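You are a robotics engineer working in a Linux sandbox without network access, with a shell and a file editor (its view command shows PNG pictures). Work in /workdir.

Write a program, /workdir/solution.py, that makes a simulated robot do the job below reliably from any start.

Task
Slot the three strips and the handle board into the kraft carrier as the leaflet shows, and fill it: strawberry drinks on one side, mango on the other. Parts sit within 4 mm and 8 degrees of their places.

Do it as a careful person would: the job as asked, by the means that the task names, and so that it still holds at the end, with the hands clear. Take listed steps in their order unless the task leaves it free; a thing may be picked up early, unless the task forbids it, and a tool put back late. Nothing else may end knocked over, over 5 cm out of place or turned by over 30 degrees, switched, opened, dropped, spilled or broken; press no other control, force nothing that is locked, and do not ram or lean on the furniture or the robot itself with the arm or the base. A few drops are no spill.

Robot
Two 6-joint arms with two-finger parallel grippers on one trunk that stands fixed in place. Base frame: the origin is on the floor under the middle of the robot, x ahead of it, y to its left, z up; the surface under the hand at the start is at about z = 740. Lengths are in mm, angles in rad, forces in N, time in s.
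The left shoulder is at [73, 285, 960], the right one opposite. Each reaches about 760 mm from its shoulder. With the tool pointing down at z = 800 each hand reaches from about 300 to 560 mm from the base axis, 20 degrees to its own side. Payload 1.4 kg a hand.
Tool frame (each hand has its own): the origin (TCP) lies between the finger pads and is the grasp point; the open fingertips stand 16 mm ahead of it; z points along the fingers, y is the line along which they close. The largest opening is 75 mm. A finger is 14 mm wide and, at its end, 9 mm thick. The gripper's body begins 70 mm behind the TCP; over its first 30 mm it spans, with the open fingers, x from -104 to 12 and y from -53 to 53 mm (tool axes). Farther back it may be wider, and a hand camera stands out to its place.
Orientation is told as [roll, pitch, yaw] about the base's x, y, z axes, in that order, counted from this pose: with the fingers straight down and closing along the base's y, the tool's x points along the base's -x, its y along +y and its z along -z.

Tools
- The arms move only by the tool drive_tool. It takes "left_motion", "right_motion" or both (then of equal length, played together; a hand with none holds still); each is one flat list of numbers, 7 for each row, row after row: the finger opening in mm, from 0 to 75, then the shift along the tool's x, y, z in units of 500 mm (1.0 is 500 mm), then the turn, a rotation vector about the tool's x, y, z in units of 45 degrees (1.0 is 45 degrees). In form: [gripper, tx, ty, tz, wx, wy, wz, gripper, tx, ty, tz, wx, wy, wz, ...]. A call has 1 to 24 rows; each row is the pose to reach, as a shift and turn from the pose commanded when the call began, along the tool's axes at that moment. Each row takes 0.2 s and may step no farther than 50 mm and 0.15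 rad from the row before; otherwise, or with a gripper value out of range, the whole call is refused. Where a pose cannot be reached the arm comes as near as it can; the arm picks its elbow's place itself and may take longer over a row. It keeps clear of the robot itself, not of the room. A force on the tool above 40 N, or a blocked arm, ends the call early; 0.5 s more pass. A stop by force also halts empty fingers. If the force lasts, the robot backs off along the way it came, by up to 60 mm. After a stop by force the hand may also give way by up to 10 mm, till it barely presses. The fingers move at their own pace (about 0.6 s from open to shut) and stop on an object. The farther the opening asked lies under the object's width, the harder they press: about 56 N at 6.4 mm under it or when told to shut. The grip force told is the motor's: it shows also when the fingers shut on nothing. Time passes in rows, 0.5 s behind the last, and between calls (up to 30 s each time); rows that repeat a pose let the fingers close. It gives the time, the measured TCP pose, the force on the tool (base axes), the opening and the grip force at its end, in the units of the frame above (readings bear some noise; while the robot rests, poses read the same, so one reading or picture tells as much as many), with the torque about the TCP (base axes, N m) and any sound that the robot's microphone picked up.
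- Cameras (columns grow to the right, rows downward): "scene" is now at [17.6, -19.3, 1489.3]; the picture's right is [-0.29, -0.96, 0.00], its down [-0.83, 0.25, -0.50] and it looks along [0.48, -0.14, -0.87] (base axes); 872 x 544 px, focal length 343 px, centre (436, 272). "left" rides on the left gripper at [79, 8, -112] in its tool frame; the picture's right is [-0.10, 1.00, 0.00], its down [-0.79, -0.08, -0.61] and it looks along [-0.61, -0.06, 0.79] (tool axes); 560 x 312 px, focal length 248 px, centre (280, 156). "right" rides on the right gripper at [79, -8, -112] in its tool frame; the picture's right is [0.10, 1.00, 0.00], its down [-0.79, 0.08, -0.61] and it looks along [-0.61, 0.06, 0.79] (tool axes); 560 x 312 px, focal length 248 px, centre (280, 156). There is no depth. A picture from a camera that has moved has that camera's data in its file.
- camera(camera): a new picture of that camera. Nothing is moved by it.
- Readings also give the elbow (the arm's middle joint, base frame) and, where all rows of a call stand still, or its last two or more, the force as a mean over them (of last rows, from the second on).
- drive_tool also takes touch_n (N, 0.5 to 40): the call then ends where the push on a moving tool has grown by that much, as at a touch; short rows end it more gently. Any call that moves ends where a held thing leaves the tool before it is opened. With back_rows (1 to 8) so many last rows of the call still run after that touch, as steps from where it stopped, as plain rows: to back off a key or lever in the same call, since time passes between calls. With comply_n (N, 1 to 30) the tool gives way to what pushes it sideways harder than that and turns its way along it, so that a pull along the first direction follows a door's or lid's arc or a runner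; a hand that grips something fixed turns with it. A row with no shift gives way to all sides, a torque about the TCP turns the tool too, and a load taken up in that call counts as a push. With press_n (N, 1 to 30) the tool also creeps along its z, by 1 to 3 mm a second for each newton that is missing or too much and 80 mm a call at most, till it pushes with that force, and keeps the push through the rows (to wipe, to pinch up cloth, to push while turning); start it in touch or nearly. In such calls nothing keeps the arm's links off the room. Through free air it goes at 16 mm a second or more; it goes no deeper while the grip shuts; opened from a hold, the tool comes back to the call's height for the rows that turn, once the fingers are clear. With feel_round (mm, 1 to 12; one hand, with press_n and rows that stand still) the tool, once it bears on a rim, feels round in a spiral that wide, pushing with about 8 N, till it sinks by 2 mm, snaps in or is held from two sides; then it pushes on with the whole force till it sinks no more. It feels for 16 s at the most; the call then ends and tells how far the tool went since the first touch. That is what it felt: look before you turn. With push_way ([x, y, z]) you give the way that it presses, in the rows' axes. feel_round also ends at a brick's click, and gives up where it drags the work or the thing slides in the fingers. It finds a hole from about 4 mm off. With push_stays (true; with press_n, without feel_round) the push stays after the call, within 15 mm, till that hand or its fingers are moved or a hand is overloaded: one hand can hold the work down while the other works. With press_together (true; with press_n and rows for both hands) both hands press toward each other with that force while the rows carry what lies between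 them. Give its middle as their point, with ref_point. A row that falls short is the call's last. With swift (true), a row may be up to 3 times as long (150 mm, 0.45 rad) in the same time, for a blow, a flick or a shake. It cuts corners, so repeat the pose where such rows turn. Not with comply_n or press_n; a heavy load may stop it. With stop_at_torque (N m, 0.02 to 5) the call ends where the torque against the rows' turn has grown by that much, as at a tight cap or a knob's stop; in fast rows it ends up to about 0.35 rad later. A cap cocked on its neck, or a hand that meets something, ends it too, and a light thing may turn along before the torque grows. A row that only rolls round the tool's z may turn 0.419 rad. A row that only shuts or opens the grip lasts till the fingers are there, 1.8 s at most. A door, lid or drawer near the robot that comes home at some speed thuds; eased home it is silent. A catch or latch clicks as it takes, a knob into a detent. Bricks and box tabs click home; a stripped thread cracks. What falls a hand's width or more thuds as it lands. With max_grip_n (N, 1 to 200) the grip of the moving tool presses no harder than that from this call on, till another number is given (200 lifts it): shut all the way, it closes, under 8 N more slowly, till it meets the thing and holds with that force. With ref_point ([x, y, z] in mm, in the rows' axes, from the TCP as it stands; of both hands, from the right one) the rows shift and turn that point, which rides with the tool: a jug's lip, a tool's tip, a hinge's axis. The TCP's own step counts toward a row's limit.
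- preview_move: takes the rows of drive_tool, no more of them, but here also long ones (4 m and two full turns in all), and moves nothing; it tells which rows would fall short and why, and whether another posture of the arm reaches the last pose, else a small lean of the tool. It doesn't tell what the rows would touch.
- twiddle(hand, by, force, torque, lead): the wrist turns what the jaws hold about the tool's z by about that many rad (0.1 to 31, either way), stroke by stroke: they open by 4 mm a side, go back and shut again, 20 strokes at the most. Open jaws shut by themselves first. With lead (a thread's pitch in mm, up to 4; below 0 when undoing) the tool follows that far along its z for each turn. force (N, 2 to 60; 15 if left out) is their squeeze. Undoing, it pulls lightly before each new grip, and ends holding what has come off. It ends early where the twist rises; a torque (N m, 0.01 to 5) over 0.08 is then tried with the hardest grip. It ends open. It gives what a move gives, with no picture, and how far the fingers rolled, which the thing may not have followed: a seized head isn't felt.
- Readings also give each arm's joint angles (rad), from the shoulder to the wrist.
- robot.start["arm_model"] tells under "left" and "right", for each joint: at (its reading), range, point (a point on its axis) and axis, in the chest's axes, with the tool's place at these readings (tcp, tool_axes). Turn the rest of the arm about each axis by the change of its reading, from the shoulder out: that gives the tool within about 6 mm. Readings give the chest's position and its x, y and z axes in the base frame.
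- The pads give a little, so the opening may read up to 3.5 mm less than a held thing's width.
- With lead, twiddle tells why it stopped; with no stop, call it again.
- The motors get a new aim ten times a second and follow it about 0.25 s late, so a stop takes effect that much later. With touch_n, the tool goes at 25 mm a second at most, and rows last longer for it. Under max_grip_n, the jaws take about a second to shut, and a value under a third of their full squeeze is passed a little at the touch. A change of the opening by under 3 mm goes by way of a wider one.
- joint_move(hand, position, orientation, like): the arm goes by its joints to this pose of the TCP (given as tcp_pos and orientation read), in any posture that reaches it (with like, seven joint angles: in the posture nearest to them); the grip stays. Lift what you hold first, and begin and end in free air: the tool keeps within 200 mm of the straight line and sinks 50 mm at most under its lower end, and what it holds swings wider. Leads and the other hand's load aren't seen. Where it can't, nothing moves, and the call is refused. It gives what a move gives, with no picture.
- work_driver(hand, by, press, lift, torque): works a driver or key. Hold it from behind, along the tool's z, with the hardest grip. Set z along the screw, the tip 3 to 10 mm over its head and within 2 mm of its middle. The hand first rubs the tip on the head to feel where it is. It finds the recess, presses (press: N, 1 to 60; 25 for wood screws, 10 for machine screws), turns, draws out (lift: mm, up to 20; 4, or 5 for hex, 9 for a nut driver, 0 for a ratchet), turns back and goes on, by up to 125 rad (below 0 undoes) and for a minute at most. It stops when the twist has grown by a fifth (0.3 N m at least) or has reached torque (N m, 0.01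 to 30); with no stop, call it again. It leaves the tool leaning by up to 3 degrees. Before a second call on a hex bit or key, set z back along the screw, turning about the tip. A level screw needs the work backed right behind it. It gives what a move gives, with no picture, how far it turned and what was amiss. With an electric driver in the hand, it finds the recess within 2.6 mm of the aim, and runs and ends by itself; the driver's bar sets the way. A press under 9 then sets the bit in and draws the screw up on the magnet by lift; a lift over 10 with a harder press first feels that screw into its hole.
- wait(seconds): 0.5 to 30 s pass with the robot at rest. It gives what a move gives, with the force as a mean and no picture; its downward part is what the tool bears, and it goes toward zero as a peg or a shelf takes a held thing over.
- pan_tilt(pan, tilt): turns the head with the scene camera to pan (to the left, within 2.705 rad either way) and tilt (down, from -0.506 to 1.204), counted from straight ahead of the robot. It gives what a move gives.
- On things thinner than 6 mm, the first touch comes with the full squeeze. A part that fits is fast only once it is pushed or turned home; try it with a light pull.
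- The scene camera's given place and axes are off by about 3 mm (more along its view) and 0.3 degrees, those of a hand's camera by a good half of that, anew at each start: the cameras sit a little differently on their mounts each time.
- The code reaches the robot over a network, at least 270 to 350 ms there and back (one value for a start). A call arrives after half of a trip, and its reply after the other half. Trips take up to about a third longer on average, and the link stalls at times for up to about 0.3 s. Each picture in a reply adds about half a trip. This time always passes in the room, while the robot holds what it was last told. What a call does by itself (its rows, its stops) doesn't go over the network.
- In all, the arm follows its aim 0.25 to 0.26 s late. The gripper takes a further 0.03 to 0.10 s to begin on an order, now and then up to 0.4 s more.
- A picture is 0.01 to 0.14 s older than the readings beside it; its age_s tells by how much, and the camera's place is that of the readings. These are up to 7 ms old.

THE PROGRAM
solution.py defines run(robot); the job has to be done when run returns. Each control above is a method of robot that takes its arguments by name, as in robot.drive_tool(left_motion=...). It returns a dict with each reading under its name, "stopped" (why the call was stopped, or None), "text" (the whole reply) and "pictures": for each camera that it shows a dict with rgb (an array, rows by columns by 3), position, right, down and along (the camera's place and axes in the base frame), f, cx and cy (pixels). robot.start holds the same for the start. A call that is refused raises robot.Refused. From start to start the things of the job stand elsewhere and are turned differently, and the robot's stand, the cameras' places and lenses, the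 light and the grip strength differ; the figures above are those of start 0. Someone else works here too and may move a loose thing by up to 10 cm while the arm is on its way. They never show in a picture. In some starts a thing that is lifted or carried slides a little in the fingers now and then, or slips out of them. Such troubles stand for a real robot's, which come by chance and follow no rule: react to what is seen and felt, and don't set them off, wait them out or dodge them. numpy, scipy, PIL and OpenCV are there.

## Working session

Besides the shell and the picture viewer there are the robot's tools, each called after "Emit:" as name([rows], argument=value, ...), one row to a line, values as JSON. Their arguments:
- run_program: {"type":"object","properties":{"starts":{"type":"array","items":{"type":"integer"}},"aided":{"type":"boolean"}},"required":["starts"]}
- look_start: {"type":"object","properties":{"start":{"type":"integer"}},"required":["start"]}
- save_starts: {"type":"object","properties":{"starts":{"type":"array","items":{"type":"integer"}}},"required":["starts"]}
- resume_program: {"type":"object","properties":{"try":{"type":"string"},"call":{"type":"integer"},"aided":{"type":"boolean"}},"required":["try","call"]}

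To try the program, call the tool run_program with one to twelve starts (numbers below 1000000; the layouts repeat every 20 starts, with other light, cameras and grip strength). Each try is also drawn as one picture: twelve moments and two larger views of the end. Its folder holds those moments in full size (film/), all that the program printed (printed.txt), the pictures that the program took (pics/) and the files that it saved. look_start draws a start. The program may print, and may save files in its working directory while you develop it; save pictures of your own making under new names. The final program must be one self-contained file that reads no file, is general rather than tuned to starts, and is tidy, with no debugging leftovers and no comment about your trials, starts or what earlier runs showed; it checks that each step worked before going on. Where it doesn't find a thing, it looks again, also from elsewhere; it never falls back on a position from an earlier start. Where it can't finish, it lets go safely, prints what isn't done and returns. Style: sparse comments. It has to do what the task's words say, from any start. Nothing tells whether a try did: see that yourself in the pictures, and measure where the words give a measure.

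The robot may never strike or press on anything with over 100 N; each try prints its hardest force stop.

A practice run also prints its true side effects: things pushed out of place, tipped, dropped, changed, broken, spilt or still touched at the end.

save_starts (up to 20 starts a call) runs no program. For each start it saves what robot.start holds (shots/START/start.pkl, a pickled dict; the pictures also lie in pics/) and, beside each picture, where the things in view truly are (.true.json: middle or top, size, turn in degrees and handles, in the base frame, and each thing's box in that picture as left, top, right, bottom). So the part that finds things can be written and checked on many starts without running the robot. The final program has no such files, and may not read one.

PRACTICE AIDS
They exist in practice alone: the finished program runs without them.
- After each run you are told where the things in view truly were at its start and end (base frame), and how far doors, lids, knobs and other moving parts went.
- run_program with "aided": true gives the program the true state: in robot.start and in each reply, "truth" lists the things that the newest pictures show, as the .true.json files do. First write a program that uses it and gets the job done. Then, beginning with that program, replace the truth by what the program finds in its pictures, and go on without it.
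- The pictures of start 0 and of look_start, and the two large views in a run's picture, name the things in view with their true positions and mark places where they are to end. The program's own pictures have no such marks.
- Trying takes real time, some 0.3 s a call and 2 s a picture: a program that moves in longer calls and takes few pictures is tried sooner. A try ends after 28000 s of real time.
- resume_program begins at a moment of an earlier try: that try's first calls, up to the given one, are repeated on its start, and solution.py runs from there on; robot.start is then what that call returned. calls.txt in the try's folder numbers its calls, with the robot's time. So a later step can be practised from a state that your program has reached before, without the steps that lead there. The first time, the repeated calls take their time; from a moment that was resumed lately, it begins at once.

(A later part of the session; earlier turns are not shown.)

```bash
cd /workdir && cat src/table.py
```

```text
class Station:
    """The robot and the things on its table: looking at them, and moving between them."""
    MARGIN = 18.0
    CLUTTER = TABLE + 105
    TRUNK = Shape([], [np.zeros((1, 2, 3))], [slab(110, 110, 1600, rounded=55), slab(238, 900, 858, (37, 0, 0), 20)])

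    def __init__(self, robot):
        self.robot, self.belief, self.things = robot, Belief(), []
        self.arms = [Arm(robot, self.belief, hand) for hand in ('left', 'right')]
        self.head, self.head_given = Body(self.belief), camera_pose(robot.start['pictures']['scene'])
        self.head.put(self.head_given, spread_of(3, 3, 4, .35, .35, .35))
        self.random = np.random.default_rng(0)

    def thing(self, shape):
        self.things.append(Body(self.belief, shape))
        return self.things[-1]

    def other(self, arm):
        return self.arms[arm is self.arms[0]]

    def standing(self, but=()):
        return [(thing.shape, thing.T) for thing in self.things if thing.known and thing not in but]

    def look(self, arm=None, masked=True):
        name = arm.hand if arm else 'scene'
        pic = self.robot.camera(camera=name)['pictures'][name]
        if arm:
            arm.note_pose(camera_pose(pic) @ inverse(arm.mount))
        else:
            self.head.local = camera_pose(pic) @ inverse(self.head_given) @ self.head.local
            self.head_given = camera_pose(pic)
        view = View(pic, arm.camera if arm else self.head)
        if masked:
            self.mask(view)
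        return view

    def mask(self, view):
        view.T = view.camera.T
        for arm in self.arms:
            balls = () if view.camera is arm.camera else np.delete(arm.bulk(arm.q)[0], np.s_[11:-4], 0)
            view.cover([apply(arm.T, hull) for hull in hand_hulls(arm.width)], balls)

    def whole(self, body):
        """The shape of a body together with what stands in it, and these things."""
        inside = [thing for thing in self.things if thing.known and thing.parent is body]
        return Group([(body.shape, np.eye(4))] + [(thing.shape, thing.local) for thing in inside]), [body] + inside

    def fit(self, view, body, shape, but, extra=0.0):
        """The best fit within what is believed of the body's pose, widened by the covariance extra."""
        view.T, J = view.camera.T, body.against(view.camera)
        root = np.linalg.cholesky(J @ self.belief.P @ J.T + extra + spread_of(.2, .2, .2, .1, .1, .1))
        return search(view, shape, body.T, root, self.standing(but))

    def measure(self, view, body, need=.45, jolt=None, shape=None, but=()):
        """Fits the body to the picture and learns from it; returns whether it was there (None if out of sight).

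        jolt is the covariance of a sudden shift, which is believed only where the picture speaks clearly for it.
        """
        shape, but = shape or body.shape, [body, *but]
        fit = self.fit(view, body, shape, but)
        if jolt is not None and fit.share < .8:
            wide = self.fit(view, body, shape, but, jolt)
            if wide.score > fit.score + 2 + .06 * wide.count and wide.share > need + .1:
                body.loosen(jolt)
                fit = wide
        if fit.count < 12:
            return None
        if fit.share < need:
            return False
        middle = pose(shape.middle)
        if fit.rough:
            self.belief.learn(body.against(view.camera), fit.info, fit.pull, spread_of(1, 1, 1, .5, .5, .5, about=middle))
            fit = self.fit(view, body, shape, but)
        if fit.share >= need:
            far = max(1, np.linalg.norm(apply(body.T, shape.middle) - view.T[:3, 3]) / 250)
            floor = spread_of(.15, .15, .2, .15, .15, .1, about=middle) * far ** 2
            self.belief.learn(body.against(view.camera), fit.info, fit.pull, floor)
        view.T = view.camera.T
        return True

    def locate(self, view, but=()):
        """Finds roughly where the camera is, from all that stands on the table taken as one rigid thing."""
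        things = [thing for thing in self.things if thing.known and thing.shape is not LEAFLET and thing not in but
                  and thing.parent not in self.arms]
        anchor = min(things, key=lambda thing: np.linalg.norm(thing.T[:3, 3] - apply(view.T, Z * 200)))
        shape = Group([(thing.shape, inverse(anchor.T) @ thing.T) for thing in things])
        fit = self.fit(view, anchor, shape, things, spread_of(1, 1, 1, .3, .3, .3))
        if fit.share < .42 or fit.count < 80:
            return False
        self.belief.learn(anchor.against(view.camera), fit.info, fit.pull, spread_of(2, 2, 2, .6, .6, .6))
        view.T = view.camera.T
        return True

    def clearance(self, arm, q, width=None, but=()):
        """For each posture, the room to the things, above all clutter, and to the other arm."""
        T, bulk = arm.chain.frames(q)[0], arm.bulk(q)
        balls = hand_balls(arm.grip if width is None else width)
        if arm.load and arm.load not in but:
            balls = np.vstack([balls, carried(arm.load.local[None], arm.load.shape.balls)[0]])
        balls = np.concatenate([carried(T, balls), bulk[:, 7:11]], 1)
        P, r = balls[..., :3].reshape(-1, 3), balls[..., 3].ravel()
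        lowest = P[:, 2] - r
        room = lowest - TABLE
        for shape, at in self.standing([*but, arm.load]) + [(self.TRUNK, np.eye(4))]:
            near = np.abs(apply(inverse(at), P) - shape.box[0]) < shape.box[1] + r[:, None] + 30
            near = near[:, 0] & near[:, 1] & near[:, 2]
            room[near] = np.minimum(room[near], gap(shape, at, P[near]) - r[near])
        apart = lambda a, b: (np.linalg.norm(a[:, :, None, :3] - b[:, None, :, :3], axis=-1)
                              - a[:, :, None, 3] - b[:, None, :, 3]).min((1, 2))
        other = self.other(arm)
        arms = np.minimum(apart(bulk[:, 3:], other.bulk([other.q, *other.ahead]).reshape(1, -1, 4)) - 6, apart(bulk[:, 11:], bulk[:, :3]) + 15)
        return np.c_[np.minimum(room.reshape(len(T), -1).min(1), 30), lowest.reshape(len(T), -1).min(1) - self.CLUTTER, arms]

    def route(self, arm, goal):
        """Joint angles on a free way to the posture goal, or None."""
        ends = np.array([arm.q, goal])
        poses, at_ends = arm.chain.frames(ends)[0], self.clearance(arm, ends)

        def slack(q):
            away = np.linalg.norm(arm.chain.frames(q)[0][:, None, :3, 3] - poses[:, :3, 3], axis=2)
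            need = np.minimum((at_ends - 1.5 + .3 * away[..., None]).min(1), self.MARGIN)
            return (self.clearance(arm, q) - need).min(1)

        def leg(a, b):
            return np.linspace(a, b, int(np.abs((b - a) * (1.5, 1.5, 1.2, 1, 1, .6)).max() / .045) + 2)[1:]

        if slack(leg(*ends)).min() >= 0:
            return ends
        lifted, room = arm.solve(np.array([raised(T, h) for T in poses for h in (25, 50, 80, 120)]))
        around = ends[0] + self.random.random((240, 1)).round(1) * (ends[1] - ends[0])
        around[:120] = np.repeat(ends, 60, 0)
        around += self.random.normal(size=around.shape) * (.1, .2, .2, .2, .05, .05) * self.random.uniform(.2, 1.5, (240, 1))
        around = np.clip(around, arm.chain.low + .1, arm.chain.high - .1)
        nodes = np.vstack([lifted[room > .02], around[around[:, 2] > .45]])
        nodes = np.vstack([ends, nodes[slack(nodes) > 1]])
        cost = np.linalg.norm((nodes[:, None] - nodes) * (1.5, 1.5, 1.2, .7, .7, .3), axis=2)
        queue, came = [(0, 0, 0, 0)], {}
        for _ in range(500):
            while queue and queue[0][2] in came:
                heapq.heappop(queue)
            if not queue:
                break
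            _, spent, i, before = heapq.heappop(queue)
            if i and slack(leg(nodes[before], nodes[i])).min() < 0:
                continue
            came[i] = before
            if i == 1:
                way = [1]
                while way[0]:
                    way.insert(0, came[way[0]])
                return nodes[way]
            for j in range(len(nodes)):
                heapq.heappush(queue, (spent + cost[i, j] + 1.5 * cost[j, 1], spent + cost[i, j] + .05, j, i))
        return None

    def travel(self, arm, goal):
        q, room = arm.solve(goal)
        if room[0] < 0:
            raise Trouble(f'the {arm.hand} hand cannot reach {goal[:3, 3].round()}')
        if self.clearance(arm, q)[0, 2] < self.MARGIN:
            self.park(self.other(arm))
        way = self.route(arm, q[0])
        if way is None and not self.parked(self.other(arm)) and goal is not arm.rest:
            self.park(self.other(arm))
            way = self.route(arm, q[0])
        if way is None:
            raise Trouble(f'the {arm.hand} arm finds no free way to {goal[:3, 3].round()}')
        rows = []
        for a, b in zip(way, way[1:]):
            t = np.linspace(0, 1, int(np.abs((b - a) * (1.4, 1.4, 1.2, 1, 1, .8)).max() / .085) + 3)[1:, None]
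            rows.append(a + (b - a) * (.4 * t + .3 * (1 - np.cos(np.pi * t))))
        if not arm.follow(np.vstack(rows)):
            self.check_load(arm)
            raise Trouble(f'the {arm.hand} arm was stopped on its way')
        self.check_load(arm)

    def check_load(self, arm):
        if arm.load and not arm.holding(arm.load.shape):
            raise Trouble('a part slipped out of the fingers')

    def parked(self, arm):
        return arm.miss(arm.rest) < 50

    def park(self, arm):
        if not self.parked(arm):
            self.travel(arm, arm.rest)

    def headroom(self, arm, T, low, high):
        """The greatest height between low and high up to which the hand can rise straight from T."""
        heights = np.linspace(low, high, 8)
        reachable = np.cumprod(arm.solve(np.array([raised(T, h) for h in heights]))[1] > .025)
        return heights[max(reachable.sum() - 1, 0)]

    def lookouts(self, arm, points, distances, margin, stay):
        """Random free poses of the hand from which the points lie in its camera's field."""
        n, middle = 1500, points.mean(0)
        draw = lambda low, high: self.random.uniform(low, high, n)
        bearing = np.arctan2(*(middle - arm.chain.points[0])[1::-1])
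        poses = np.tile(np.eye(4), (n, 1, 1))
        poses[:, :3, :3] = Rotation.from_euler('ZYX', np.c_[bearing + draw(-1.6, 1.6), draw(-.9, .1), draw(-.35, .35)]).as_matrix() @ DOWN
        view = View(self.robot.start['pictures'][arm.hand], arm.camera)
        view.cover([apply(arm.T, hull) for hull in hand_hulls(arm.width)], rim=6)
        view.T = arm.camera.local
        aims = view.T[:3, 3] + view.rays(np.c_[draw(90, 470), draw(50, 180)]) * draw(*distances)[:, None]
        poses[:, :3, 3] = middle - (poses[:, :3, :3] @ aims[..., None])[..., 0]
        if stay:
            poses[0] = arm.T
        U = view.pixels((points - poses[:, None, :3, 3]) @ poses[:, :3, :3])
        poses = poses[(view.open_at(U).mean(1) > .7) & ((U > 8) & (U < view.size - 8)).all((1, 2))
                      & (poses[:, 2, 3] > self.CLUTTER + 25)]
        if len(poses):
            q, room = arm.solve(poses)
            poses, q = poses[room > .12], q[room > .12]
        return list(poses[(self.clearance(arm, q) > (margin, 20, self.MARGIN + 4)).all(1)]) if len(poses) else []

    def viewpoint(self, arm, points, worth, distances, margin=25.0, stay=True):
        """A free pose from which the hand's camera sees the points, the best by worth(view)."""
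        poses, view = [], View(self.robot.start['pictures'][arm.hand], arm.camera)
        for _ in range(5):
            if len(poses) < 30:
                poses += self.lookouts(arm, points, distances, margin, stay)
        best = None
        for T in poses[:60]:
            view.T, view.free = T @ arm.camera.local, np.ones_like(view.free)
            other = self.other(arm)
            view.cover([apply(at, hull) for at, width in ((T, arm.width), (other.T, other.width))
                        for hull in hand_hulls(width)], np.delete(other.bulk(other.q)[0], np.s_[11:-4], 0))
            value = worth(view) + .4 * (arm.miss(T) < 1)
            if best is None or value > best[0]:
                best = value, T

    def sharpness(self, view, body):
        """How well a picture from there would fix the body's pose: minus the log of the doubt that would be left."""
        mid, half = view.marks(body.shape, body.T, self.standing([body]), 10.0)
        J = view.jacobian(body.T, mid - 0, view.normals(body.T, mid, half)[2]) @ carry(pose(-body.shape.middle))
        J = J / np.repeat([1, body.shape.radius / 2], 3)
        return -np.log(np.trace(np.linalg.inv(J.T @ J + np.eye(6) / 9)))
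```

```bash
cd /workdir && cat src/job.py
```

```text
ON_TABLE, UPRIGHT = spread_of(8, 8, .2, .1, .1, 4), spread_of(8, 8, .2, .1, .1, .01)
NUDGED, SHOVED, SHOVED_ROUND = spread_of(1, 1, 0, 0, 0, .6), spread_of(8, 8, 0, 0, 0, 4), spread_of(8, 8, 0, 0, 0, 0)
NEAR, FAR = (150, -560), (720, 400)
TILTS, SWINGS = np.radians(np.arange(-7, 50, 7)), np.radians(np.arange(-105, 106, 15))
STAGES = {STRIP: (50, 40, 32, 12, -2), BOARD: (58, 40, 30, 20, 10, -2), BOTTLE: (59, 48, 38, 20, -1)}


def cap_grip(tilt):
    """The hand's pose on a bottle's cap, with the fingertips just clear of its shoulder."""
    overlap = max((7.2 - 7 * abs(np.sin(tilt))) / np.cos(tilt), 3)
    return hand_pose((0, 0, 81.7), 0, tilt) @ pose((1, 0, overlap - 14.5))


def worth(room, free):
    return np.where((room > .02) & (free > 1), 25 * np.minimum(room, .2) + .4 * np.minimum(free, 10), -99)


class Job(Station):
    def __init__(self, robot):
        super().__init__(robot)
        self.carrier, self.rack, self.stand = self.thing(CARRIER), self.thing(RACK), self.thing(STAND)
        self.leaflets = [self.thing(LEAFLET) for _ in range(2)]
        self.strips, self.board = [self.thing(STRIP) for _ in range(3)], self.thing(BOARD)
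        self.bottles = {flavour: [self.thing(BOTTLE) for _ in range(4)] for flavour in FLAVOURS}
        for strip, T in zip(self.strips, RACKED):
            strip.put(T, spread_of(1.5, .3, .2, 2, .2, .3), self.rack)
        self.board.put(pose(Z * FLOOR), spread_of(1.5, .3, .2, 2, .2, .2), self.stand)
        self.homes = {card: (card.parent, card.local) for card in (*self.strips, self.board)}
        self.seats, self.calibrated, self.near_side = {}, [], None

    def set_down(self, body, fit):
        body.put(flat(*fit.T[:2, 3], yaw_of(fit.T)), UPRIGHT if body.shape is BOTTLE else ON_TABLE)

    def survey(self):
        """Finds everything that stands on the table in a picture from the head."""
        for arm in self.arms:
            self.park(arm)
        view = self.look()
        if not self.leaflets[0].known:
            for leaflet, fit in zip(self.leaflets, find_leaflets(view)):
                self.set_down(leaflet, fit)
        for body in (self.carrier, self.rack, self.stand):
            self.find_holder(view, body)
        self.find_drinks(view)
        return view

    def find_holder(self, view, body):
        shape, parts = self.whole(body)
        others = [other for other in self.standing(parts) if other[0] is not BOTTLE]
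        if not body.known:
            self.set_down(body, find_brown(view, shape, NEAR, FAR, -np.pi / 2, others))
        else:
            there = body.T[:2, 3]
            fit = find_brown(view, shape, there - 130, there + 130, yaw_of(body.T), others)
            if fit.score > refine(view, shape, body.T, body.T, loose_root(), others, (3, 2)).score + 3:
                self.set_down(body, fit)
            else:
                body.loosen(NUDGED * 4)
        if not self.measure(view, body, .4, shape=shape, but=parts):
            body.known = False
            raise Trouble('the carrier, the rack or the stand is not to be seen')

    def find_drinks(self, view):
        colours = tints(view)
        loose = {flavour: [b for b in bottles if b.parent is None] for flavour, bottles in self.bottles.items()}
        for flavour, bottles in loose.items():
            for bottle in bottles:
                bottle.known = bottle.known and capped(view, colours[flavour], bottle.T) and self.measure(view, bottle, .55)
        found = find_bottles(view, NEAR, FAR, self.standing())
        for flavour, bottles in loose.items():
            fits = [fit for kind, fit in found if kind == flavour and fit.share > .58]
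            for bottle, fit in zip([b for b in bottles if not b.known], fits):
                self.set_down(bottle, fit)
                self.measure(view, bottle)

    def calibrate(self, arm):
        """Finds the hand's camera on its mount from the fingers, and the joints' errors from the things."""
        for _ in range(3):
            self.face(arm, self.carrier, (270, 380), 29)
            view = self.look(arm, masked=False)
            if arm.grip > 60:
                self.measure(view, arm.fingers, shape=finger_shape(arm.width))
            self.mask(view)
            if self.locate(view):
                self.take_in(view)
                self.calibrated.append(arm)
                return
        raise Trouble(f'the {arm.hand} camera does not find the things')

    def face(self, arm, body, distances=(170, 280), margin=25.0):
        """Brings the hand's camera to a new place with a good view of the body."""
        self.park(self.other(arm))
        points = apply(body.T, body.shape.lines[::len(body.shape.lines) // 12, 0])
        T = self.viewpoint(arm, points, lambda view: self.sharpness(view, body), distances, margin, stay=False)
        if T is None:
            raise Trouble(f'the {arm.hand} hand finds no place to look from')
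        self.travel(arm, T)

    def arrive(self, arm):
        """A first picture after a long way."""
        view = self.look(arm)
        self.locate(view)
        return view

    def see_whole(self, view, body, need, jolt=None):
        """Measures the cards that stand in a thing, as each may lean, and then all of it together."""
        for part in self.whole(body)[1][1:]:
            if part.shape is not BOTTLE:
                self.measure(view, part, .62)
        shape, parts = self.whole(body)
        return self.measure(view, body, need, jolt, shape, parts)

    def see(self, view, body):
        """Makes sure of a thing's place; returns whether it is in the picture's field at all."""
        shape, parts = self.whole(body)
        if len(view.marks(shape, body.T, self.standing(parts))[0]) < 35:
            return False
        if not self.see_whole(view, body, .52, SHOVED_ROUND if body.shape is BOTTLE else SHOVED):
            raise Trouble('a thing is not where it was')
        return True

    def take_in(self, view, but=()):
        """Measures whatever else the picture shows well."""
        for thing in self.things:
            if thing.known and thing.parent is None and thing.shape is not LEAFLET and thing not in but:
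                U = view.pixels(apply(thing.T, thing.shape.middle))
                if view.open_at(U) and np.linalg.norm(thing.T[:3, 3] - view.T[:3, 3]) < 400:
                    self.see_whole(view, thing, .65)

    def find_lost(self, card):
        """Looks for a card that left the fingers: in its holder, and in its seat."""
        for holder, T in (self.homes[card], (self.carrier, self.open_seats(card)[0])):
            for arm in self.arms:
                card.put(T, spread_of(4, .4, 2, 2, 2, .5), holder)
                self.face(arm, card)
                card.known = False
                view = self.arrive(arm)
                self.see(view, holder)
                card.known = self.measure(view, card, .58)
                if card.known:
                    self.seats[card] = self.open_seats(card)[0]
                    return
                break
        raise Trouble('a card is lost')

    def rate(self, arm, poses, width, but=()):
        """For each group of poses: the room to the joints' limits, and to the things round the first pose."""
        poses = np.array(poses)
        q, room = arm.solve(poses.reshape(-1, 4, 4))
        room, free = room.reshape(poses.shape[:2]).min(1), np.full(len(poses), -9.0)
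        if (room > 0).any():
            free[room > 0] = self.clearance(arm, q[::poses.shape[1]][room > 0], width, but=but)[:, 0]
        return room, free

    def open_seats(self, part):
        """Where the part may go, in the carrier's frame."""
        if part is self.board:
            return [pose(Z * FLOOR, turn(Z * a)) for a in (0, np.pi)]
        if part.shape is STRIP:
            return [pose((SLOTS_X[self.strips.index(part)], 0, FLOOR), turn(Z * a)) for a in (np.pi / 2, -np.pi / 2)]
        if self.near_side is None:
            self.near_side = -1 if self.carrier.T[0, 1] > 0 else 1
        side = self.near_side * (1 if part in self.bottles[FLAVOURS[0]] else -1)
        taken = [b.local[:2, 3] for bottles in self.bottles.values() for b in bottles if self.seated(b)]
        return [pose((x, side * CELLS_Y, FLOOR)) for x in CELLS_X
                if all(np.linalg.norm(p - (x, side * CELLS_Y)) > 15 for p in taken)]

    def rate_seats(self, arm, part, seats, grips):
        """How good each seat is with each grip."""
        poses = np.array([self.carrier.T @ seat @ G for seat in seats for G in grips])
        width, but = (34, [part]) if part.shape is BOTTLE else (12, [part, self.carrier, *self.strips])
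        return worth(*self.rate(arm, np.stack([poses, raised(poses, 68)], 1), width, but)).reshape(len(seats), -1)

    def plan_card(self, card):
        """The hand for the card, and its pose on it."""
        height, places = (51, (10,)) if card.shape is STRIP else (106, (-35, -18, 0, 15))
        grips, dislike = [], []
        for flip in (0, np.pi):
            for tilt in range(-10, 46, 5):
                for along in places:
                    grips.append(pose(R=turn(Z * flip)) @ hand_pose((along, 0, height), 0, np.radians(tilt)))
                    dislike.append(abs(tilt - 12) / 10 + abs(along) / 25)
        options = []
        for arm in self.arms:
            pick = worth(*self.rate(arm, [[card.T @ G, raised(card.T @ G, 30)] for G in grips], 22, [card]))
            total = pick + self.rate_seats(arm, card, self.open_seats(card), grips).max(0) - dislike
            options.append((total.max(), arm, grips[total.argmax()]))
        best = max(options, key=lambda option: option[0])
        if best[0] < -50:
            raise Trouble('no hand reaches both a card and its place')
        return best[1:]

    def cap_grips(self, T, rise, width, but):
        """For each hand and tilt, how good the best heading is for holding a bottle at T, and that grip."""
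        worths, best = [], []
        for arm in self.arms:
            bearing = np.arctan2(*(T[:3, 3] - arm.chain.points[0])[1::-1]) - yaw_of(T)
            grips = np.array([[pose(R=turn(Z * (bearing + a))) @ cap_grip(tilt) for a in SWINGS] for tilt in TILTS])
            poses = T @ grips.reshape(-1, 4, 4)
            value = worth(*self.rate(arm, np.stack([poses, raised(poses, rise)], 1), width, but))
            value = value.reshape(len(TILTS), -1) - .5 * np.abs(SWINGS) - np.abs(TILTS - .25)[:, None] * 2
            worths.append(value.max(1))
            best.append(grips[np.arange(len(TILTS)), value.argmax(1)])
        return np.concatenate(worths), np.concatenate(best)

    def plan_bottle(self, flavour):
        """The next bottle of this flavour, the hand for it, and the hand's pose on it."""
        bottles = [b for b in self.bottles[flavour] if b.known and not self.seated(b)]
        if not bottles:
            raise Trouble(f'a {flavour} drink is not to be seen')
        cells = self.open_seats(bottles[0])
        picks = [self.cap_grips(b.T, 50, 42, [b]) for b in bottles]
        places = [self.cap_grips(self.carrier.T @ cell, 70, 34, bottles)[0] for cell in cells]
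        total = np.array([[pick[0] + place for place in places] for pick in picks])
        i, j = max(zip(*linear_sum_assignment(-total.max(2))), key=lambda pair: total[pair].max())
        k = total[i, j].argmax()
        if total[i, j, k] < -50:
            i, k = np.unravel_index(np.argmax([pick[0] for pick in picks]), (len(picks), 2 * len(TILTS)))
            if picks[i][0][k] < -50:
                raise Trouble('no hand reaches a bottle')
        self.seats[bottles[i]] = cells[j]
        return bottles[i], self.arms[k // len(TILTS)], picks[i][1][k]

    def plan_seat(self, arm):
        """The seat for what the hand holds, as it now sits in the fingers."""
        part, seats, dislike = arm.load, self.open_seats(arm.load), 0
        if part.shape is BOTTLE:
            hand = inverse(part.local)
            bearing = np.arctan2(*(self.carrier.T[:3, 3] - arm.chain.points[0])[1::-1])
            ahead, swings = bearing - yaw_of(self.carrier.T) - np.arctan2(-hand[0, 1], hand[1, 1]), np.radians(np.arange(-110, 111, 5))
            dislike = np.ravel([.5 * np.abs(swings) + 20 * (np.linalg.norm(cell[:3, 3] - self.seats[part][:3, 3]) > 1) for cell in seats])
            seats = [cell @ pose(R=turn(Z * (ahead + a))) for cell in seats for a in swings]
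        value = self.rate_seats(arm, part, seats, [inverse(part.local)])[:, 0] - dislike
        return seats[value.argmax()] if value.max() > -50 else None

    def clear_spots(self, radius):
        """Spots on the table with nothing but its bare top round them, those nearest to the middle first."""
        view = self.survey()
        spots, disc = grid((250, -400), (520, 300), 15.0), grid((-1, -1), (1, 1), .25)
        disc = np.c_[radius * disc[np.linalg.norm(disc, axis=1) <= 1], np.zeros((np.linalg.norm(disc, axis=1) <= 1).sum())]
        spots = spots[lookup(view, tints(view)['table'], on_table(spots)[:, None] + disc).min(1) > .3]
        for shape, T in self.standing([arm.load for arm in self.arms]):
            spots = spots[gap(shape, T, on_table(spots, 15)) > radius + 6]
        return spots[np.argsort(np.linalg.norm(spots - (340, 0), axis=1))]

    def set_aside(self, arm):
        """Stands the bottle in the hand on a bare spot, if it can be one from which a hand can take it to its cell."""
        bottle, options = arm.load, []
        spots, grip = self.clear_spots(28), inverse(bottle.local)
        place = np.max([self.cap_grips(self.carrier.T @ cell, 70, 34, [bottle])[0] for cell in self.open_seats(bottle)], 0)
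        for spot in spots[::max(len(spots) // 60, 1)]:
            bearing = np.arctan2(*(spot - arm.chain.points[0, :2])[::-1]) - np.arctan2(-grip[0, 1], grip[1, 1])
            poses = np.array([flat(*spot, bearing + a) for a in SWINGS])
            value = worth(*self.rate(arm, np.stack([poses @ grip, raised(poses @ grip, 55)], 1), 42, [bottle])) - .5 * np.abs(SWINGS)
            if value.max() > -50:
                onward = (self.cap_grips(poses[0], 50, 42, [bottle])[0] + place).max()
                options.append((value.max() + onward, poses[value.argmax()]))
                if onward > 12 and len(options) > 5:
                    break
        if not options:
            raise Trouble('there is no spot to stand a bottle on')
        self.put_down(arm, max(options, key=lambda option: option[0])[1])

    def put_down(self, arm, T):
        part = arm.load
        self.travel(arm, raised(T @ inverse(part.local), 50))
        view = self.arrive(arm)
        self.take_in(view)
        self.see_load(view, part)
        for height in (8, -2):
            arm.slide(raised(T @ inverse(part.local), height), 8, free=height > 0)
        arm.slide(arm.T, free=False)
        arm.jaws(42)
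        arm.load = None
        self.set_down(part, Fit(part.T))
        arm.slide(raised(arm.T, self.headroom(arm, arm.T, 30, 55)), 12)

    def pick(self, part, arm, grip):
        holder = part.parent
        arm.grip = 42.0 if part.shape is BOTTLE else 22.0
        self.travel(arm, raised(part.T @ grip, self.headroom(arm, part.T @ grip, 30, 55)))
        for height in (16, 0):
            view = self.arrive(arm) if height else self.look(arm)
            self.see(view, holder or part)
            self.take_in(view, [holder or part])
            arm.settle(raised(part.T @ grip, height), 2.5 if height else 1.3)
        arm.jaws(0)
        if not arm.holding(part.shape):
            raise Trouble('the fingers missed a part')
        self.take(arm, part)
        arm.slide(raised(arm.T, self.headroom(arm, arm.T, 25, 75)), 12)
        self.check_load(arm)
        self.see_load(self.look(arm), part)

    def take(self, arm, part):
        """Notes that the part now rides in the fingers, squared up between their pads."""
        part.hand_to(arm)
        arm.load, L = part, part.local
        if part.shape is BOTTLE:
            part.loosen(spread_of(1, 1, .5, 1.5, 1.5, 0, about=pose(Z * 81)))
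        else:
            normal = Y * np.sign(L[1, 1])
            R = turn(np.cross(L[:3, 1], normal)) @ L[:3, :3]
            pinch = inverse(L)[:3, 3] * (1, 0, 1)
            part.loosen(spread_of(.4, 20, .4, 20, .6, 20, about=pose(pinch)))
            part.tie(arm, pose(-R @ pinch, R), sigmas(99, .15, 99, .25, 99, .25))
        arm.unsettle(.5)

    def see_load(self, view, part):
        if self.measure(view, part, .45, spread_of(3, .2, 3, .5, 6, .5, about=inverse(part.local) @ pose(Z * 8))) is False:
            raise Trouble('the part in the fingers is not as it should be')

    def watch(self, arm, part, seat):
        """Has the other hand look at the part and the carrier from the side; returns that hand in a list, if it can."""
        other = self.other(arm)
        points = np.vstack([apply(part.T, part.shape.lines[::5, 0]), apply(self.carrier.T, np.c_[rectangle(100, 80), np.full(4, RIM)])])
        arm.ahead = arm.chain.solve([self.aim(part, seat, height) for height in (0, 45)], arm.q)[0]
        try:
            T = self.viewpoint(other, points, lambda view: self.sharpness(view, part) + .5 * self.sharpness(view, self.carrier), (200, 380))
        finally:
            arm.ahead = []
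        if T is None:
            self.park(other)
            return []
        if other.miss(T) > 1:
            self.travel(other, T)
        self.sight(part, [self.arrive(other)])
        return [other]

    def unsure(self, part):
        """The doubt in where the part's foot is over the carrier."""
        J = part.against(self.carrier)[:2]
        return np.sqrt(np.linalg.eigvalsh(J @ self.belief.P @ J.T)[-1])

    def sight(self, part, views):
        seen = [self.see(view, self.carrier) for view in views]
        for view in views:
            self.see_load(view, part)
        return any(seen)

    def aim(self, part, seat, height, aside=0.0):
        return self.carrier.T @ pose((0, aside * np.sign(seat[1, 3]), height)) @ seat @ inverse(part.local)

    def off(self, part, seat):
        return unstep(inverse(self.carrier.T @ seat) @ part.T)

    def seated(self, part):
        if part.parent is not self.carrier:
            return False
        d = self.off(part, self.seats[part])
        return np.linalg.norm(d[:3]) < 3.5 and np.linalg.norm(d[3:]) < np.radians(6)

    def line_up(self, arm, part, seat, height, eyes):
        within = 1.3 if part.shape is BOTTLE else .9
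        for _ in range(4):
            arm.settle(self.aim(part, seat, height), within, point=part.local[:3, 3], rise=.3)
            if not self.sight(part, [self.look(eye) for eye in eyes]):
                raise Trouble('no camera sees the carrier')
            d = self.off(part, seat)
            if np.abs(d[:2]).max() < 1.3 * within and np.abs(d[3:]).max() < .025 * within:
                break

    def lower(self, arm, part, seat, heights):
        """Lowers the part from stage to stage; returns whether nothing held it up."""
        for height in heights:
            for _ in range(2):
                arm.slide(self.aim(part, seat, height), 5, free=False)
                self.check_load(arm)
                if self.off(part, seat)[2] < max(height + 3, 1.8):
                    break
            else:
                return self.off(part, seat)[2] < 7
        return True

    def approach(self, arm, part, seat):
        """The pose over the seat to come to first: high, and clear of what stands in the carrier."""
        hover = STAGES[part.shape][0]
        shifts = np.array([(hover + up, aside) for up in range(6, 60, 8) for aside in ((10, 20, 30) if seat[1, 3] else (0,))])
        poses = np.array([self.aim(part, seat, *shift) for shift in shifts])
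        q, room = arm.solve(poses)
        value = np.minimum(self.clearance(arm, q)[:, 0], 16) + shifts @ (.1, -.1) + 100 * np.minimum(room, .06)
        return poses[(value - 99 * (room < 0)).argmax()]

    def insert(self, arm, part, seat):
        hover, *stages = STAGES[part.shape]
        self.travel(arm, self.approach(arm, part, seat))
        blind = not self.sight(part, [self.arrive(arm)])
        if blind:
            self.watch(arm, part, seat)
        arm.slide(self.aim(part, seat, hover + 6, 4), 15)
        eyes = [arm] + (self.watch(arm, part, seat) if blind or part.shape is not BOTTLE or self.unsure(part) > 1.2 else [])
        for _ in range(5):
            self.line_up(arm, part, seat, hover, eyes)
            done = self.lower(arm, part, seat, stages)
            self.carrier.loosen(NUDGED)
            if done:
                return eyes
            part.loosen(spread_of(.3, .1, .5, .2, 1, .2, about=inverse(part.local)))
            arm.slide(raised(arm.T, hover - self.off(part, seat)[2]), 8, free=False)
            self.sight(part, [self.look(eye) for eye in eyes])
        raise Trouble('a part would not go in')

    def release(self, arm, part, seat, eyes):
        arm.slide(arm.T, free=False)
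        arm.jaws(34 if part.shape is BOTTLE else 14)
        arm.load, self.seats[part] = None, seat
        play = spread_of(.8, .8, .5, 1, 1, .01) if part.shape is BOTTLE else spread_of(.6, .25, 1, .7, .7, .3)
        part.put(seat, play, self.carrier)
        self.carrier.loosen(NUDGED)
        arm.unsettle(.5)
        arm.slide(raised(arm.T, self.headroom(arm, arm.T, 30, 60)), 12)
        view = self.look(eyes[-1])
        self.see(view, self.carrier)
        if self.measure(view, part, .45, spread_of(1, 1, 8, 2, 3, .01)) is False:
            raise Trouble('a part is not in its place')

    def advance(self):
        """Does the next step of the job; returns False when none is left."""
        for arm in self.arms:
            if arm.load:
                part, seat = arm.load, self.plan_seat(arm)
                if seat is not None:
                    self.release(arm, part, seat, self.insert(arm, part, seat))
                elif part.shape is BOTTLE:
                    self.set_aside(arm)
                else:
                    raise Trouble('the hand does not reach the place for its card')
                return True
        for card in (*self.strips, self.board):
            if not card.known:
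                self.find_lost(card)
            if not self.seated(card):
                self.pick(card, *self.plan_card(card))
                return True
        for flavour, bottles in self.bottles.items():
            if not all(map(self.seated, bottles)):
                self.pick(*self.plan_bottle(flavour))
                return True
        return False

    def withdraw(self, arm):
        """Takes the hand straight up out of whatever it was doing."""
        if arm.load and not arm.holding(arm.load.shape):
            arm.load.hand_to(None)
            arm.load.known, arm.load = False, None
        if not arm.load and arm.grip == 0:
            arm.jaws(arm.width + 12)
        if arm.T[2, 3] < self.CLUTTER + 60:
            arm.slide(raised(arm.T, self.headroom(arm, arm.T, 10, 70)), 12, free=False)
```

```bash
cd /workdir && cat dev/harness.py dev/e9.py dev/ck.py dev/tr.py dev/ins.py dev/ov2.py dev/view.py dev/p1.py dev/p2.py; ls runs; ls runs/* | head -50
```

```text
import pickle, time, os, sys, traceback
np.set_printoptions(suppress=True, precision=1, linewidth=200)
LOG, PICS = open('trace.txt', 'w'), []
def say(*a): print(*a, file=LOG, flush=True)
def name(job, b):
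    for k, v in vars(job).items():
        if v is b: return k
        if isinstance(v, list) and any(x is b for x in v) and k != 'things': return k[:-1] + str([x is b for x in v].index(True))
    for k, v in job.bottles.items():
        if b in v: return k[0] + str(v.index(b))
    return 'fingers'
def six(d): return '[%.2f %.2f %.2f | %.1f %.1f %.1f]' % (*d[:3], *np.degrees(d[3:]))
class Spy:
    def __init__(s, r): s.r, s.start, s.Refused, s.n, s.last = r, r.start, r.Refused, 0, None
    def __getattr__(s, k):
        def f(**a):
            o = getattr(s.r, k)(**a); s.n += 1; s.last = o
            if k == 'camera': s.pic = o
            elif o['stopped'] or 'out of reach' in o['text']:
                say('   !!', s.n, o['stopped'], [l for l in o['text'].split('\n') if 'reach' in l]); print('call', s.n, 'stopped:', o['stopped'])
            return o
        return f
FITS = []
def spy(cls, fn, after):
    old = getattr(cls, fn)
    def f(*a, **k):
        r = old(*a, **k); after(r, *a, **k); return r
    setattr(cls, fn, f)
def before(cls, fn, pre):
    old = getattr(cls, fn)
    def f(*a, **k):
        pre(*a, **k); return old(*a, **k)
    setattr(cls, fn, f)
_refine, _search = refine, search
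def refine(*a, **k):
    f = _refine(*a, **k); FITS.append(f); return f
def search(*a, **k):
    n = len(FITS); f = _search(*a, **k); del FITS[n:]; FITS.append(f); return f
def on_look(v, job, arm=None, **k):
    o = job.robot.pic; hand = arm.hand if arm else 'scene'
    v.entry = dict(pic=o['pictures'][hand], hand=hand, truth=o.get('truth'), call=job.robot.n); PICS.append(v.entry); snap(job, v)
    say(' look', len(PICS) - 1, hand, 'call', job.robot.n)
def snap(job, v):
    v.entry.update(T=v.camera.T, free=np.packbits(v.free), things=[(name(job, b), b.T) for b in job.things if b.known], arms=[(a.T, a.width) for a in job.arms])
_measure = Station.measure
def measure(job, v, b, *a, **k):
    FITS.clear(); T0 = inverse(v.camera.T) @ b.T; ok = _measure(job, v, b, *a, **k); snap(job, v)
    m = pose(b.shape.middle) if b.shape else np.eye(4)
    say('    ', name(job, b), 'ok' if ok else 'none' if ok is None else 'FAIL', ' '.join('%.2f/%d' % (f.share, f.count) for f in FITS), six(unstep(inverse(T0 @ m) @ inverse(v.camera.T) @ b.T @ m)) if ok else '')
    return ok
Station.measure = measure
spy(Station, 'look', on_look)
_locate = Station.locate
def locate(job, v, *a, **k):
    FITS.clear(); T0 = v.camera.T; ok = _locate(job, v, *a, **k); snap(job, v)
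    say('     locate', 'ok' if ok else 'FAIL', ' '.join('%.2f/%d' % (f.share, f.count) for f in FITS), six(unstep(inverse(T0) @ v.camera.T))); return ok
Station.locate = locate
spy(Job, 'unsure', lambda r, *a: say('   unsure %.2f' % r))
spy(Station, 'travel', lambda r, j, arm, goal: say(' travel', arm.hand, goal[:3, 3], 'yaw %.0f tilt %.0f' % (np.degrees(np.arctan2(-goal[0, 1], goal[1, 1])), -np.degrees(np.arcsin(goal[2, 0]))), 'miss %.1f' % arm.miss(goal)))
spy(Arm, 'slide', lambda r, arm, goal, *a, **k: say('  slide', arm.hand, goal[:3, 3], 'err', arm.T[:3, 3] - goal[:3, 3], '%.1f°' % np.degrees(np.linalg.norm(unstep(inverse(goal) @ arm.T)[3:])), 'F', arm.robot.last[arm.hand + '_wrist_force'], 'w', arm.width))
spy(Arm, 'jaws', lambda r, arm, w, **k: say('  jaws', arm.hand, w, '->', arm.width))
spy(Job, 'off', lambda r, j, p, s: p.parent is j.carrier or say('   off', six(r)))
JOINTS=[]
_follow=Arm.follow
def follow(arm,path,free=True,**k):
    x=arm.belief.x; e=dict(hand=arm.hand,read0=arm.read.copy(),aim0=arm.aim.copy(),q0=arm.q,path=np.array(path),off=x[arm.offset]+x[arm.play],lash=x[arm.lash],band=arm.band(path[-1]),free=free,load=arm.load is not None)
    r=_follow(arm,path,free,**k); e.update(read1=arm.read.copy(),aim1=arm.aim.copy(),sent=arm.sent,q1=arm.q,call=arm.robot.n); JOINTS.append(e); return r
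Arm.follow=follow
before(Arm,'send',lambda arm,aims,**k: setattr(arm,'sent',np.array(aims)))
def checkpoint(job):
    r = job.robot
    for x in (job, *job.arms): x.robot = None
    shapes = [b.shape for b in job.things]
    for b in job.things: b.shape = [k for k in ('CARRIER', 'RACK', 'STAND', 'LEAFLET', 'STRIP', 'BOARD', 'BOTTLE') if globals()[k] is b.shape][0]
    class P(pickle.Pickler):
        def persistent_id(s, o): return o.__name__ if isinstance(o, type) and globals().get(o.__name__) is o and o.__module__.startswith('<') else None
    P(open('state%d.pkl' % r.n, 'wb')).dump((job, r.start))
    for b, s in zip(job.things, shapes): b.shape = s
    for x in (job, *job.arms): x.robot = r
    say('CHECKPOINT', r.n, 'time', r.last and r.last.get('time'), 'cpu %.0f' % time.process_time())
def restore(path, robot):
    class U(pickle.Unpickler):
        def persistent_load(s, k): return globals()[k]
    job, robot.start = U(open(path, 'rb')).load()
    for b in job.things: b.shape = globals()[b.shape]
    for x in (job, *job.arms): x.robot = robot
    return job
def finish(job):
    for e in PICS: e['pic'] = dict(e['pic'], rgb=cv2.imencode('.png', e['pic']['rgb'][..., :3])[1])
    pickle.dump(PICS, open('pics.pkl', 'wb')); pickle.dump(JOINTS, open('joints.pkl', 'wb'))
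    for a in job.arms: say(a.hand, 'offset', job.belief.x[a.offset] * 1e3, 'lash %.1f' % (job.belief.x[a.lash] * 1e3), 'friction', a.friction * 10)
before(Job,'advance',lambda j: checkpoint(j))
before(Job,'pick',lambda j,p,a,G: say('==== PICK',name(j,p),a.hand,p.T[:3,3]))
before(Job,'insert',lambda j,a,p,seat: say('==== INSERT',name(j,p),a.hand,seat[:3,3]))
def run(robot):
    job=Job(Spy(robot))
    try:
        for n in range(6):
            try:
                for arm in job.arms: job.withdraw(arm)
                job.survey()
                for arm in job.arms[::-1]:
                    if arm not in job.calibrated: job.calibrate(arm)
                while job.advance(): pass
                for arm in job.arms: job.park(arm)
                job.look(); print('done'); break
            except Trouble as e:
                print('TROUBLE',job.robot.n,e); say('TROUBLE',e); job.look()
                if 'lost' in str(e): break
    finally: finish(job)
exec(open('/workdir/dev/load.py').read())
class R: pass
def restore(path):
    class U(pickle.Unpickler):
        def persistent_load(s,k): return globals()[k]
        def find_class(s,m,n): return globals()[n] if n in ('Job','Arm','Body','Belief','Chain') else super().find_class(m,n)
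    job,st=U(open(path,'rb')).load(); r=R(); r.start=st
    for b in job.things: b.shape=globals()[b.shape]
    for x in (job,*job.arms): x.robot=r
    return job
def desc(T): return '%s y%.0f t%.0f'%(T[:3,3].round(),np.degrees(np.arctan2(-T[0,1],T[1,1])),-np.degrees(np.arcsin(T[2,0])))
import sys,glob,re
n=int(sys.argv[2]) if sys.argv[2:] else 3
for f in sorted(glob.glob('/workdir/runs/%s*/trace.txt'%sys.argv[1])):
    L=open(f).read().split('\n'); print('##',f.split('/')[-2])
    for i,l in enumerate(L):
        if l.startswith('TROUBLE'):
            head=[x for x in L[:i] if x.startswith('====')][-1:]; look=[x for x in L[:i] if x.startswith(' look')][-1:]
            print(*head,*look,l); 
            for x in L[i-n:i]: print('     ',x.strip()[:130])
import sys,glob,re
for f in sorted(glob.glob('/workdir/runs/%s*/trace.txt'%sys.argv[1])):
    L=open(f).read().split('\n'); print('\n##',f.split('/')[-2],end=''); prev=''
    for l in L:
        if l.startswith('==== INSERT') : on=re.search(sys.argv[2],l); print('\n'+l[12:30],end=' ') if on else 0; hand=l.split()[3]; w=False; last=None
        elif l.startswith('===='): on=False
        elif 'on' in dir() and on:
            if l.startswith(' look') and hand not in l and not w: print('W',end=' '); w=True
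            if 'unsure' in l: print('u'+l.split()[-1],end=' ')
            if l.startswith('   off') and l!=last:
                v=[float(x) for x in re.findall(r'-?\d+\.\d+',l)]; last=l
                if 'slide' in prev:
                    F=float(re.findall(r'-?\d+\.\d+',prev.split('F')[1])[2]); print('%.0f(%.1f,%.1f%s)'%(v[2],v[0],v[1],' %.0fN'%F if F>2.5 else ''),end=' ')
                else: print('|',end='')
        prev=l
exec(open('/workdir/dev/load.py').read())
sc=float(sys.argv[1]); ims=[]; cache={}
for a in sys.argv[2:]:
    run,st,i=a.split(':'); k='runs/%03d_start%s'%(int(run),st); P=cache.get(k) or cache.setdefault(k,pics('/workdir/'+k))
    v=view_of(P[int(i.rstrip('r'))]); im=overlay(v,[] if a.endswith('r') else v.items(),sc*560/v.size[0] if v.hand=='scene' else sc,1.4,not a.endswith('r')); cv2.putText(im,a,(5,25),0,.8,(255,255,0),2); ims.append(im)
mont(ims,'/workdir/tmp/a.png',2 if len(ims)>1 and sc<2.2 else 1,1)
import sys; sys.path.insert(0,'dev')
from kin import *
import pickle, cv2
def pics(run):
    L=pickle.load(open(run+'/log.pkl','rb')); out=[]; last=None
    for e in L:
        o=e[2]
        if 'left_tcp_pos' in o: last=o
        for c,p in o['pictures'].items(): out.append((c,p,last,o.get('truth')))
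    return out,L
def proj(p,X):
    R=np.array([p['right'],p['down'],p['along']]); Y=(X-p['position'])@R.T
    return Y[:,:2]/Y[:,2:]*p['f']+[p['cx']-.5,p['cy']-.5]
def box(t):
    c=np.array(t['centre']);s=np.array(t['size'])/2;R=rm([0,0,np.radians(t['yaw'])])
    V=np.array([[x,y,z] for x in(-1,1) for y in(-1,1) for z in(-1,1)])
    E=[(i,j) for i in range(8) for j in range(i) if np.abs(V[i]-V[j]).sum()==2]
    return (V*s)@R.T+c,E
def draw(p,T,sc=2):
    im=cv2.resize(p['rgb'],None,fx=sc,fy=sc,interpolation=cv2.INTER_CUBIC)
    for t in T:
        if 'drink' in t['name'] and 'carrier' not in t['name']: continue
        X,E=box(t);U=(proj(p,X)+.5)*sc-.5
        for i,j in E: cv2.line(im,tuple(np.int32(U[i]*16)),tuple(np.int32(U[j]*16)),(255,0,255),1,cv2.LINE_AA,4)
    return im
if __name__=='__main__':
    from mont import mont
    P,L=pics('runs/004_start1');Q,L=pics('runs/003_start19')
    mont([draw(p,T) for c,p,o,T in (P[3],P[1],Q[3],Q[4],Q[7],Q[-2])],'tmp/a.png',2,.85)
exec(open('dev/load.py').read())
class R: pass
def layout(s):
    r=R(); r.start=pickle.load(open(f'shots/{s}/start.pkl','rb')); j=Job(r)
    txt=open('tmp/all.txt').read().split('===== ')[s+1].split('\n')[1:]; n={}
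    for l in txt:
        if '[' not in l: continue
        nm=l[:l.index('[')].strip(); c=eval(l[l.index('['):l.index(']')+1]); yaw=np.radians(float(l.split()[-2])); k=n[nm]=n.get(nm,-1)+1
        if nm=='kraft drinks carrier': j.carrier.put(flat(*c[:2],yaw),ON_TABLE)
        if nm=='cross strip':
            j.strips[k].put(flat(*c[:2],yaw,744),ON_TABLE)
            if k==1: j.rack.put(flat(*c[:2],yaw),ON_TABLE)
        if nm=='handle board': j.board.put(flat(*c[:2],yaw,744),ON_TABLE); j.stand.put(flat(*c[:2],yaw),ON_TABLE); j.leaflets[0].put(flat(c[0]+38,c[1]-130,yaw),ON_TABLE); j.leaflets[1].put(flat(c[0]+35,c[1]-680,yaw),ON_TABLE)
        if nm=='leaflet': j.leaflets[0].put(flat(c[0]-96.5,c[1],yaw),ON_TABLE); j.leaflets[1].put(flat(c[0]-105,c[1]-580,-np.pi/2),ON_TABLE)
        if nm.endswith('drink'): j.bottles[nm.split()[0]][k].put(flat(*c[:2],0),ON_TABLE)
    for a in j.arms: a.read=a.solve(a.rest)[0][0]
    return j
def desc(a,T): return '%s y%.0f t%.0f r%.2f'%(a.hand[0],np.degrees(np.arctan2(-T[0,1],T[1,1])),-np.degrees(np.arcsin(T[2,0])),a.solve(T)[1][0])
if __name__=='__main__':
  for s in range(20):
    j=layout(s); out=[]; t0=time.time()
    for c,seats in [(j.strips[k],[pose((x,0,FLOOR),turn(Z*a)) for a in (np.pi/2,-np.pi/2)]) for k,x in enumerate(SLOTS_X)]+[(j.board,[pose(Z*FLOOR,turn(Z*a)) for a in (0,np.pi)])]:
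        try:
            a,G,seat=j.plan_card(c,seats); out.append(desc(a,c.T@G)+'>'+desc(a,j.carrier.T@seat@G)[2:]+(' a%.0f'%G[0,3] if c is j.board else '')); c.put(seat,ON_TABLE,j.carrier)
        except Trouble as e: out.append('NONE')
    print(s,' | '.join(out),'%.1f'%(time.time()-t0))
exec(open('dev/p1.py').read().split("if __name__")[0])
np.set_printoptions(precision=0)
for s in map(int,sys.argv[1:]) if sys.argv[1:] else range(20):
    j=layout(s); t0=time.time()
    for c,x in zip(j.strips,SLOTS_X): c.put(pose((x,0,FLOOR),turn(Z*np.pi/2)),ON_TABLE,j.carrier)
    j.board.put(pose(Z*FLOOR),ON_TABLE,j.carrier)
    pk={f:[j.cap_grips(b.T,50,42,[b])[0] for b in B] for f,B in j.bottles.items()}
    pl={y:[j.cap_grips(j.carrier.T@pose((x,y*CELLS_Y,FLOOR)),80,34,[])[0] for x in CELLS_X] for y in (-1,1)}
    out=[]
    for side in (-1,1):
        for f,y in zip(FLAVOURS,(side,-side)):
            V=(np.array(pk[f])[:,None]+np.array(pl[y])); W=V.max(2); r,c=linear_sum_assignment(-W)
            out.append(' '.join('%s%+3.0f:%3.0f'%('LR'[V[a,b].argmax()//len(TILTS)],np.degrees(TILTS[V[a,b].argmax()%len(TILTS)]),W[a,b]) for a,b in zip(r,c)))
    print('%2d'%s,j.carrier.T[:2,3],'%.0f'%np.degrees(yaw_of(j.carrier.T)),' | '.join(out[:2]),' || ',' | '.join(out[2:]),'%.1f'%(time.time()-t0))
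    if sys.argv[1:]:
        for f in FLAVOURS:
            for b,p in zip(j.bottles[f],pk[f]): print(f[0],b.T[:2,3],p)
        for y in pl: print(y); print(np.array(pl[y]))
002_start19
003_start19
004_start1
005_start1
006_start1
007_start1
008_start1
009_start0
009_start1
009_start2
009_start3
009_start4
009_start5
009_start6
009_start7
009_start8
009_start9
010_start1
011_start1
012_start1
013_start0
013_start2
013_start3
013_start4
013_start5
013_start6
014_start0
014_start2
014_start4
014_start6
015_start0
015_start4
015_start6
015_start7
015_start8
015_start9
runs/002_start19:
pics

runs/003_start19:
calls.txt
film
film.png
log.pkl
pics
printed.txt
solution.py

runs/004_start1:
calls.txt
film
film.png
log.pkl
pics
printed.txt
solution.py

runs/005_start1:
calls.txt
film
film.png
log.pkl
pics
printed.txt
solution.py

runs/006_start1:
calls.txt
film
film.png
pics
printed.txt
solution.py

runs/007_start1:
calls.txt
film
film.png
printed.txt
solution.py

runs/008_start1:
calls.txt
film
film.png
log.pkl
```

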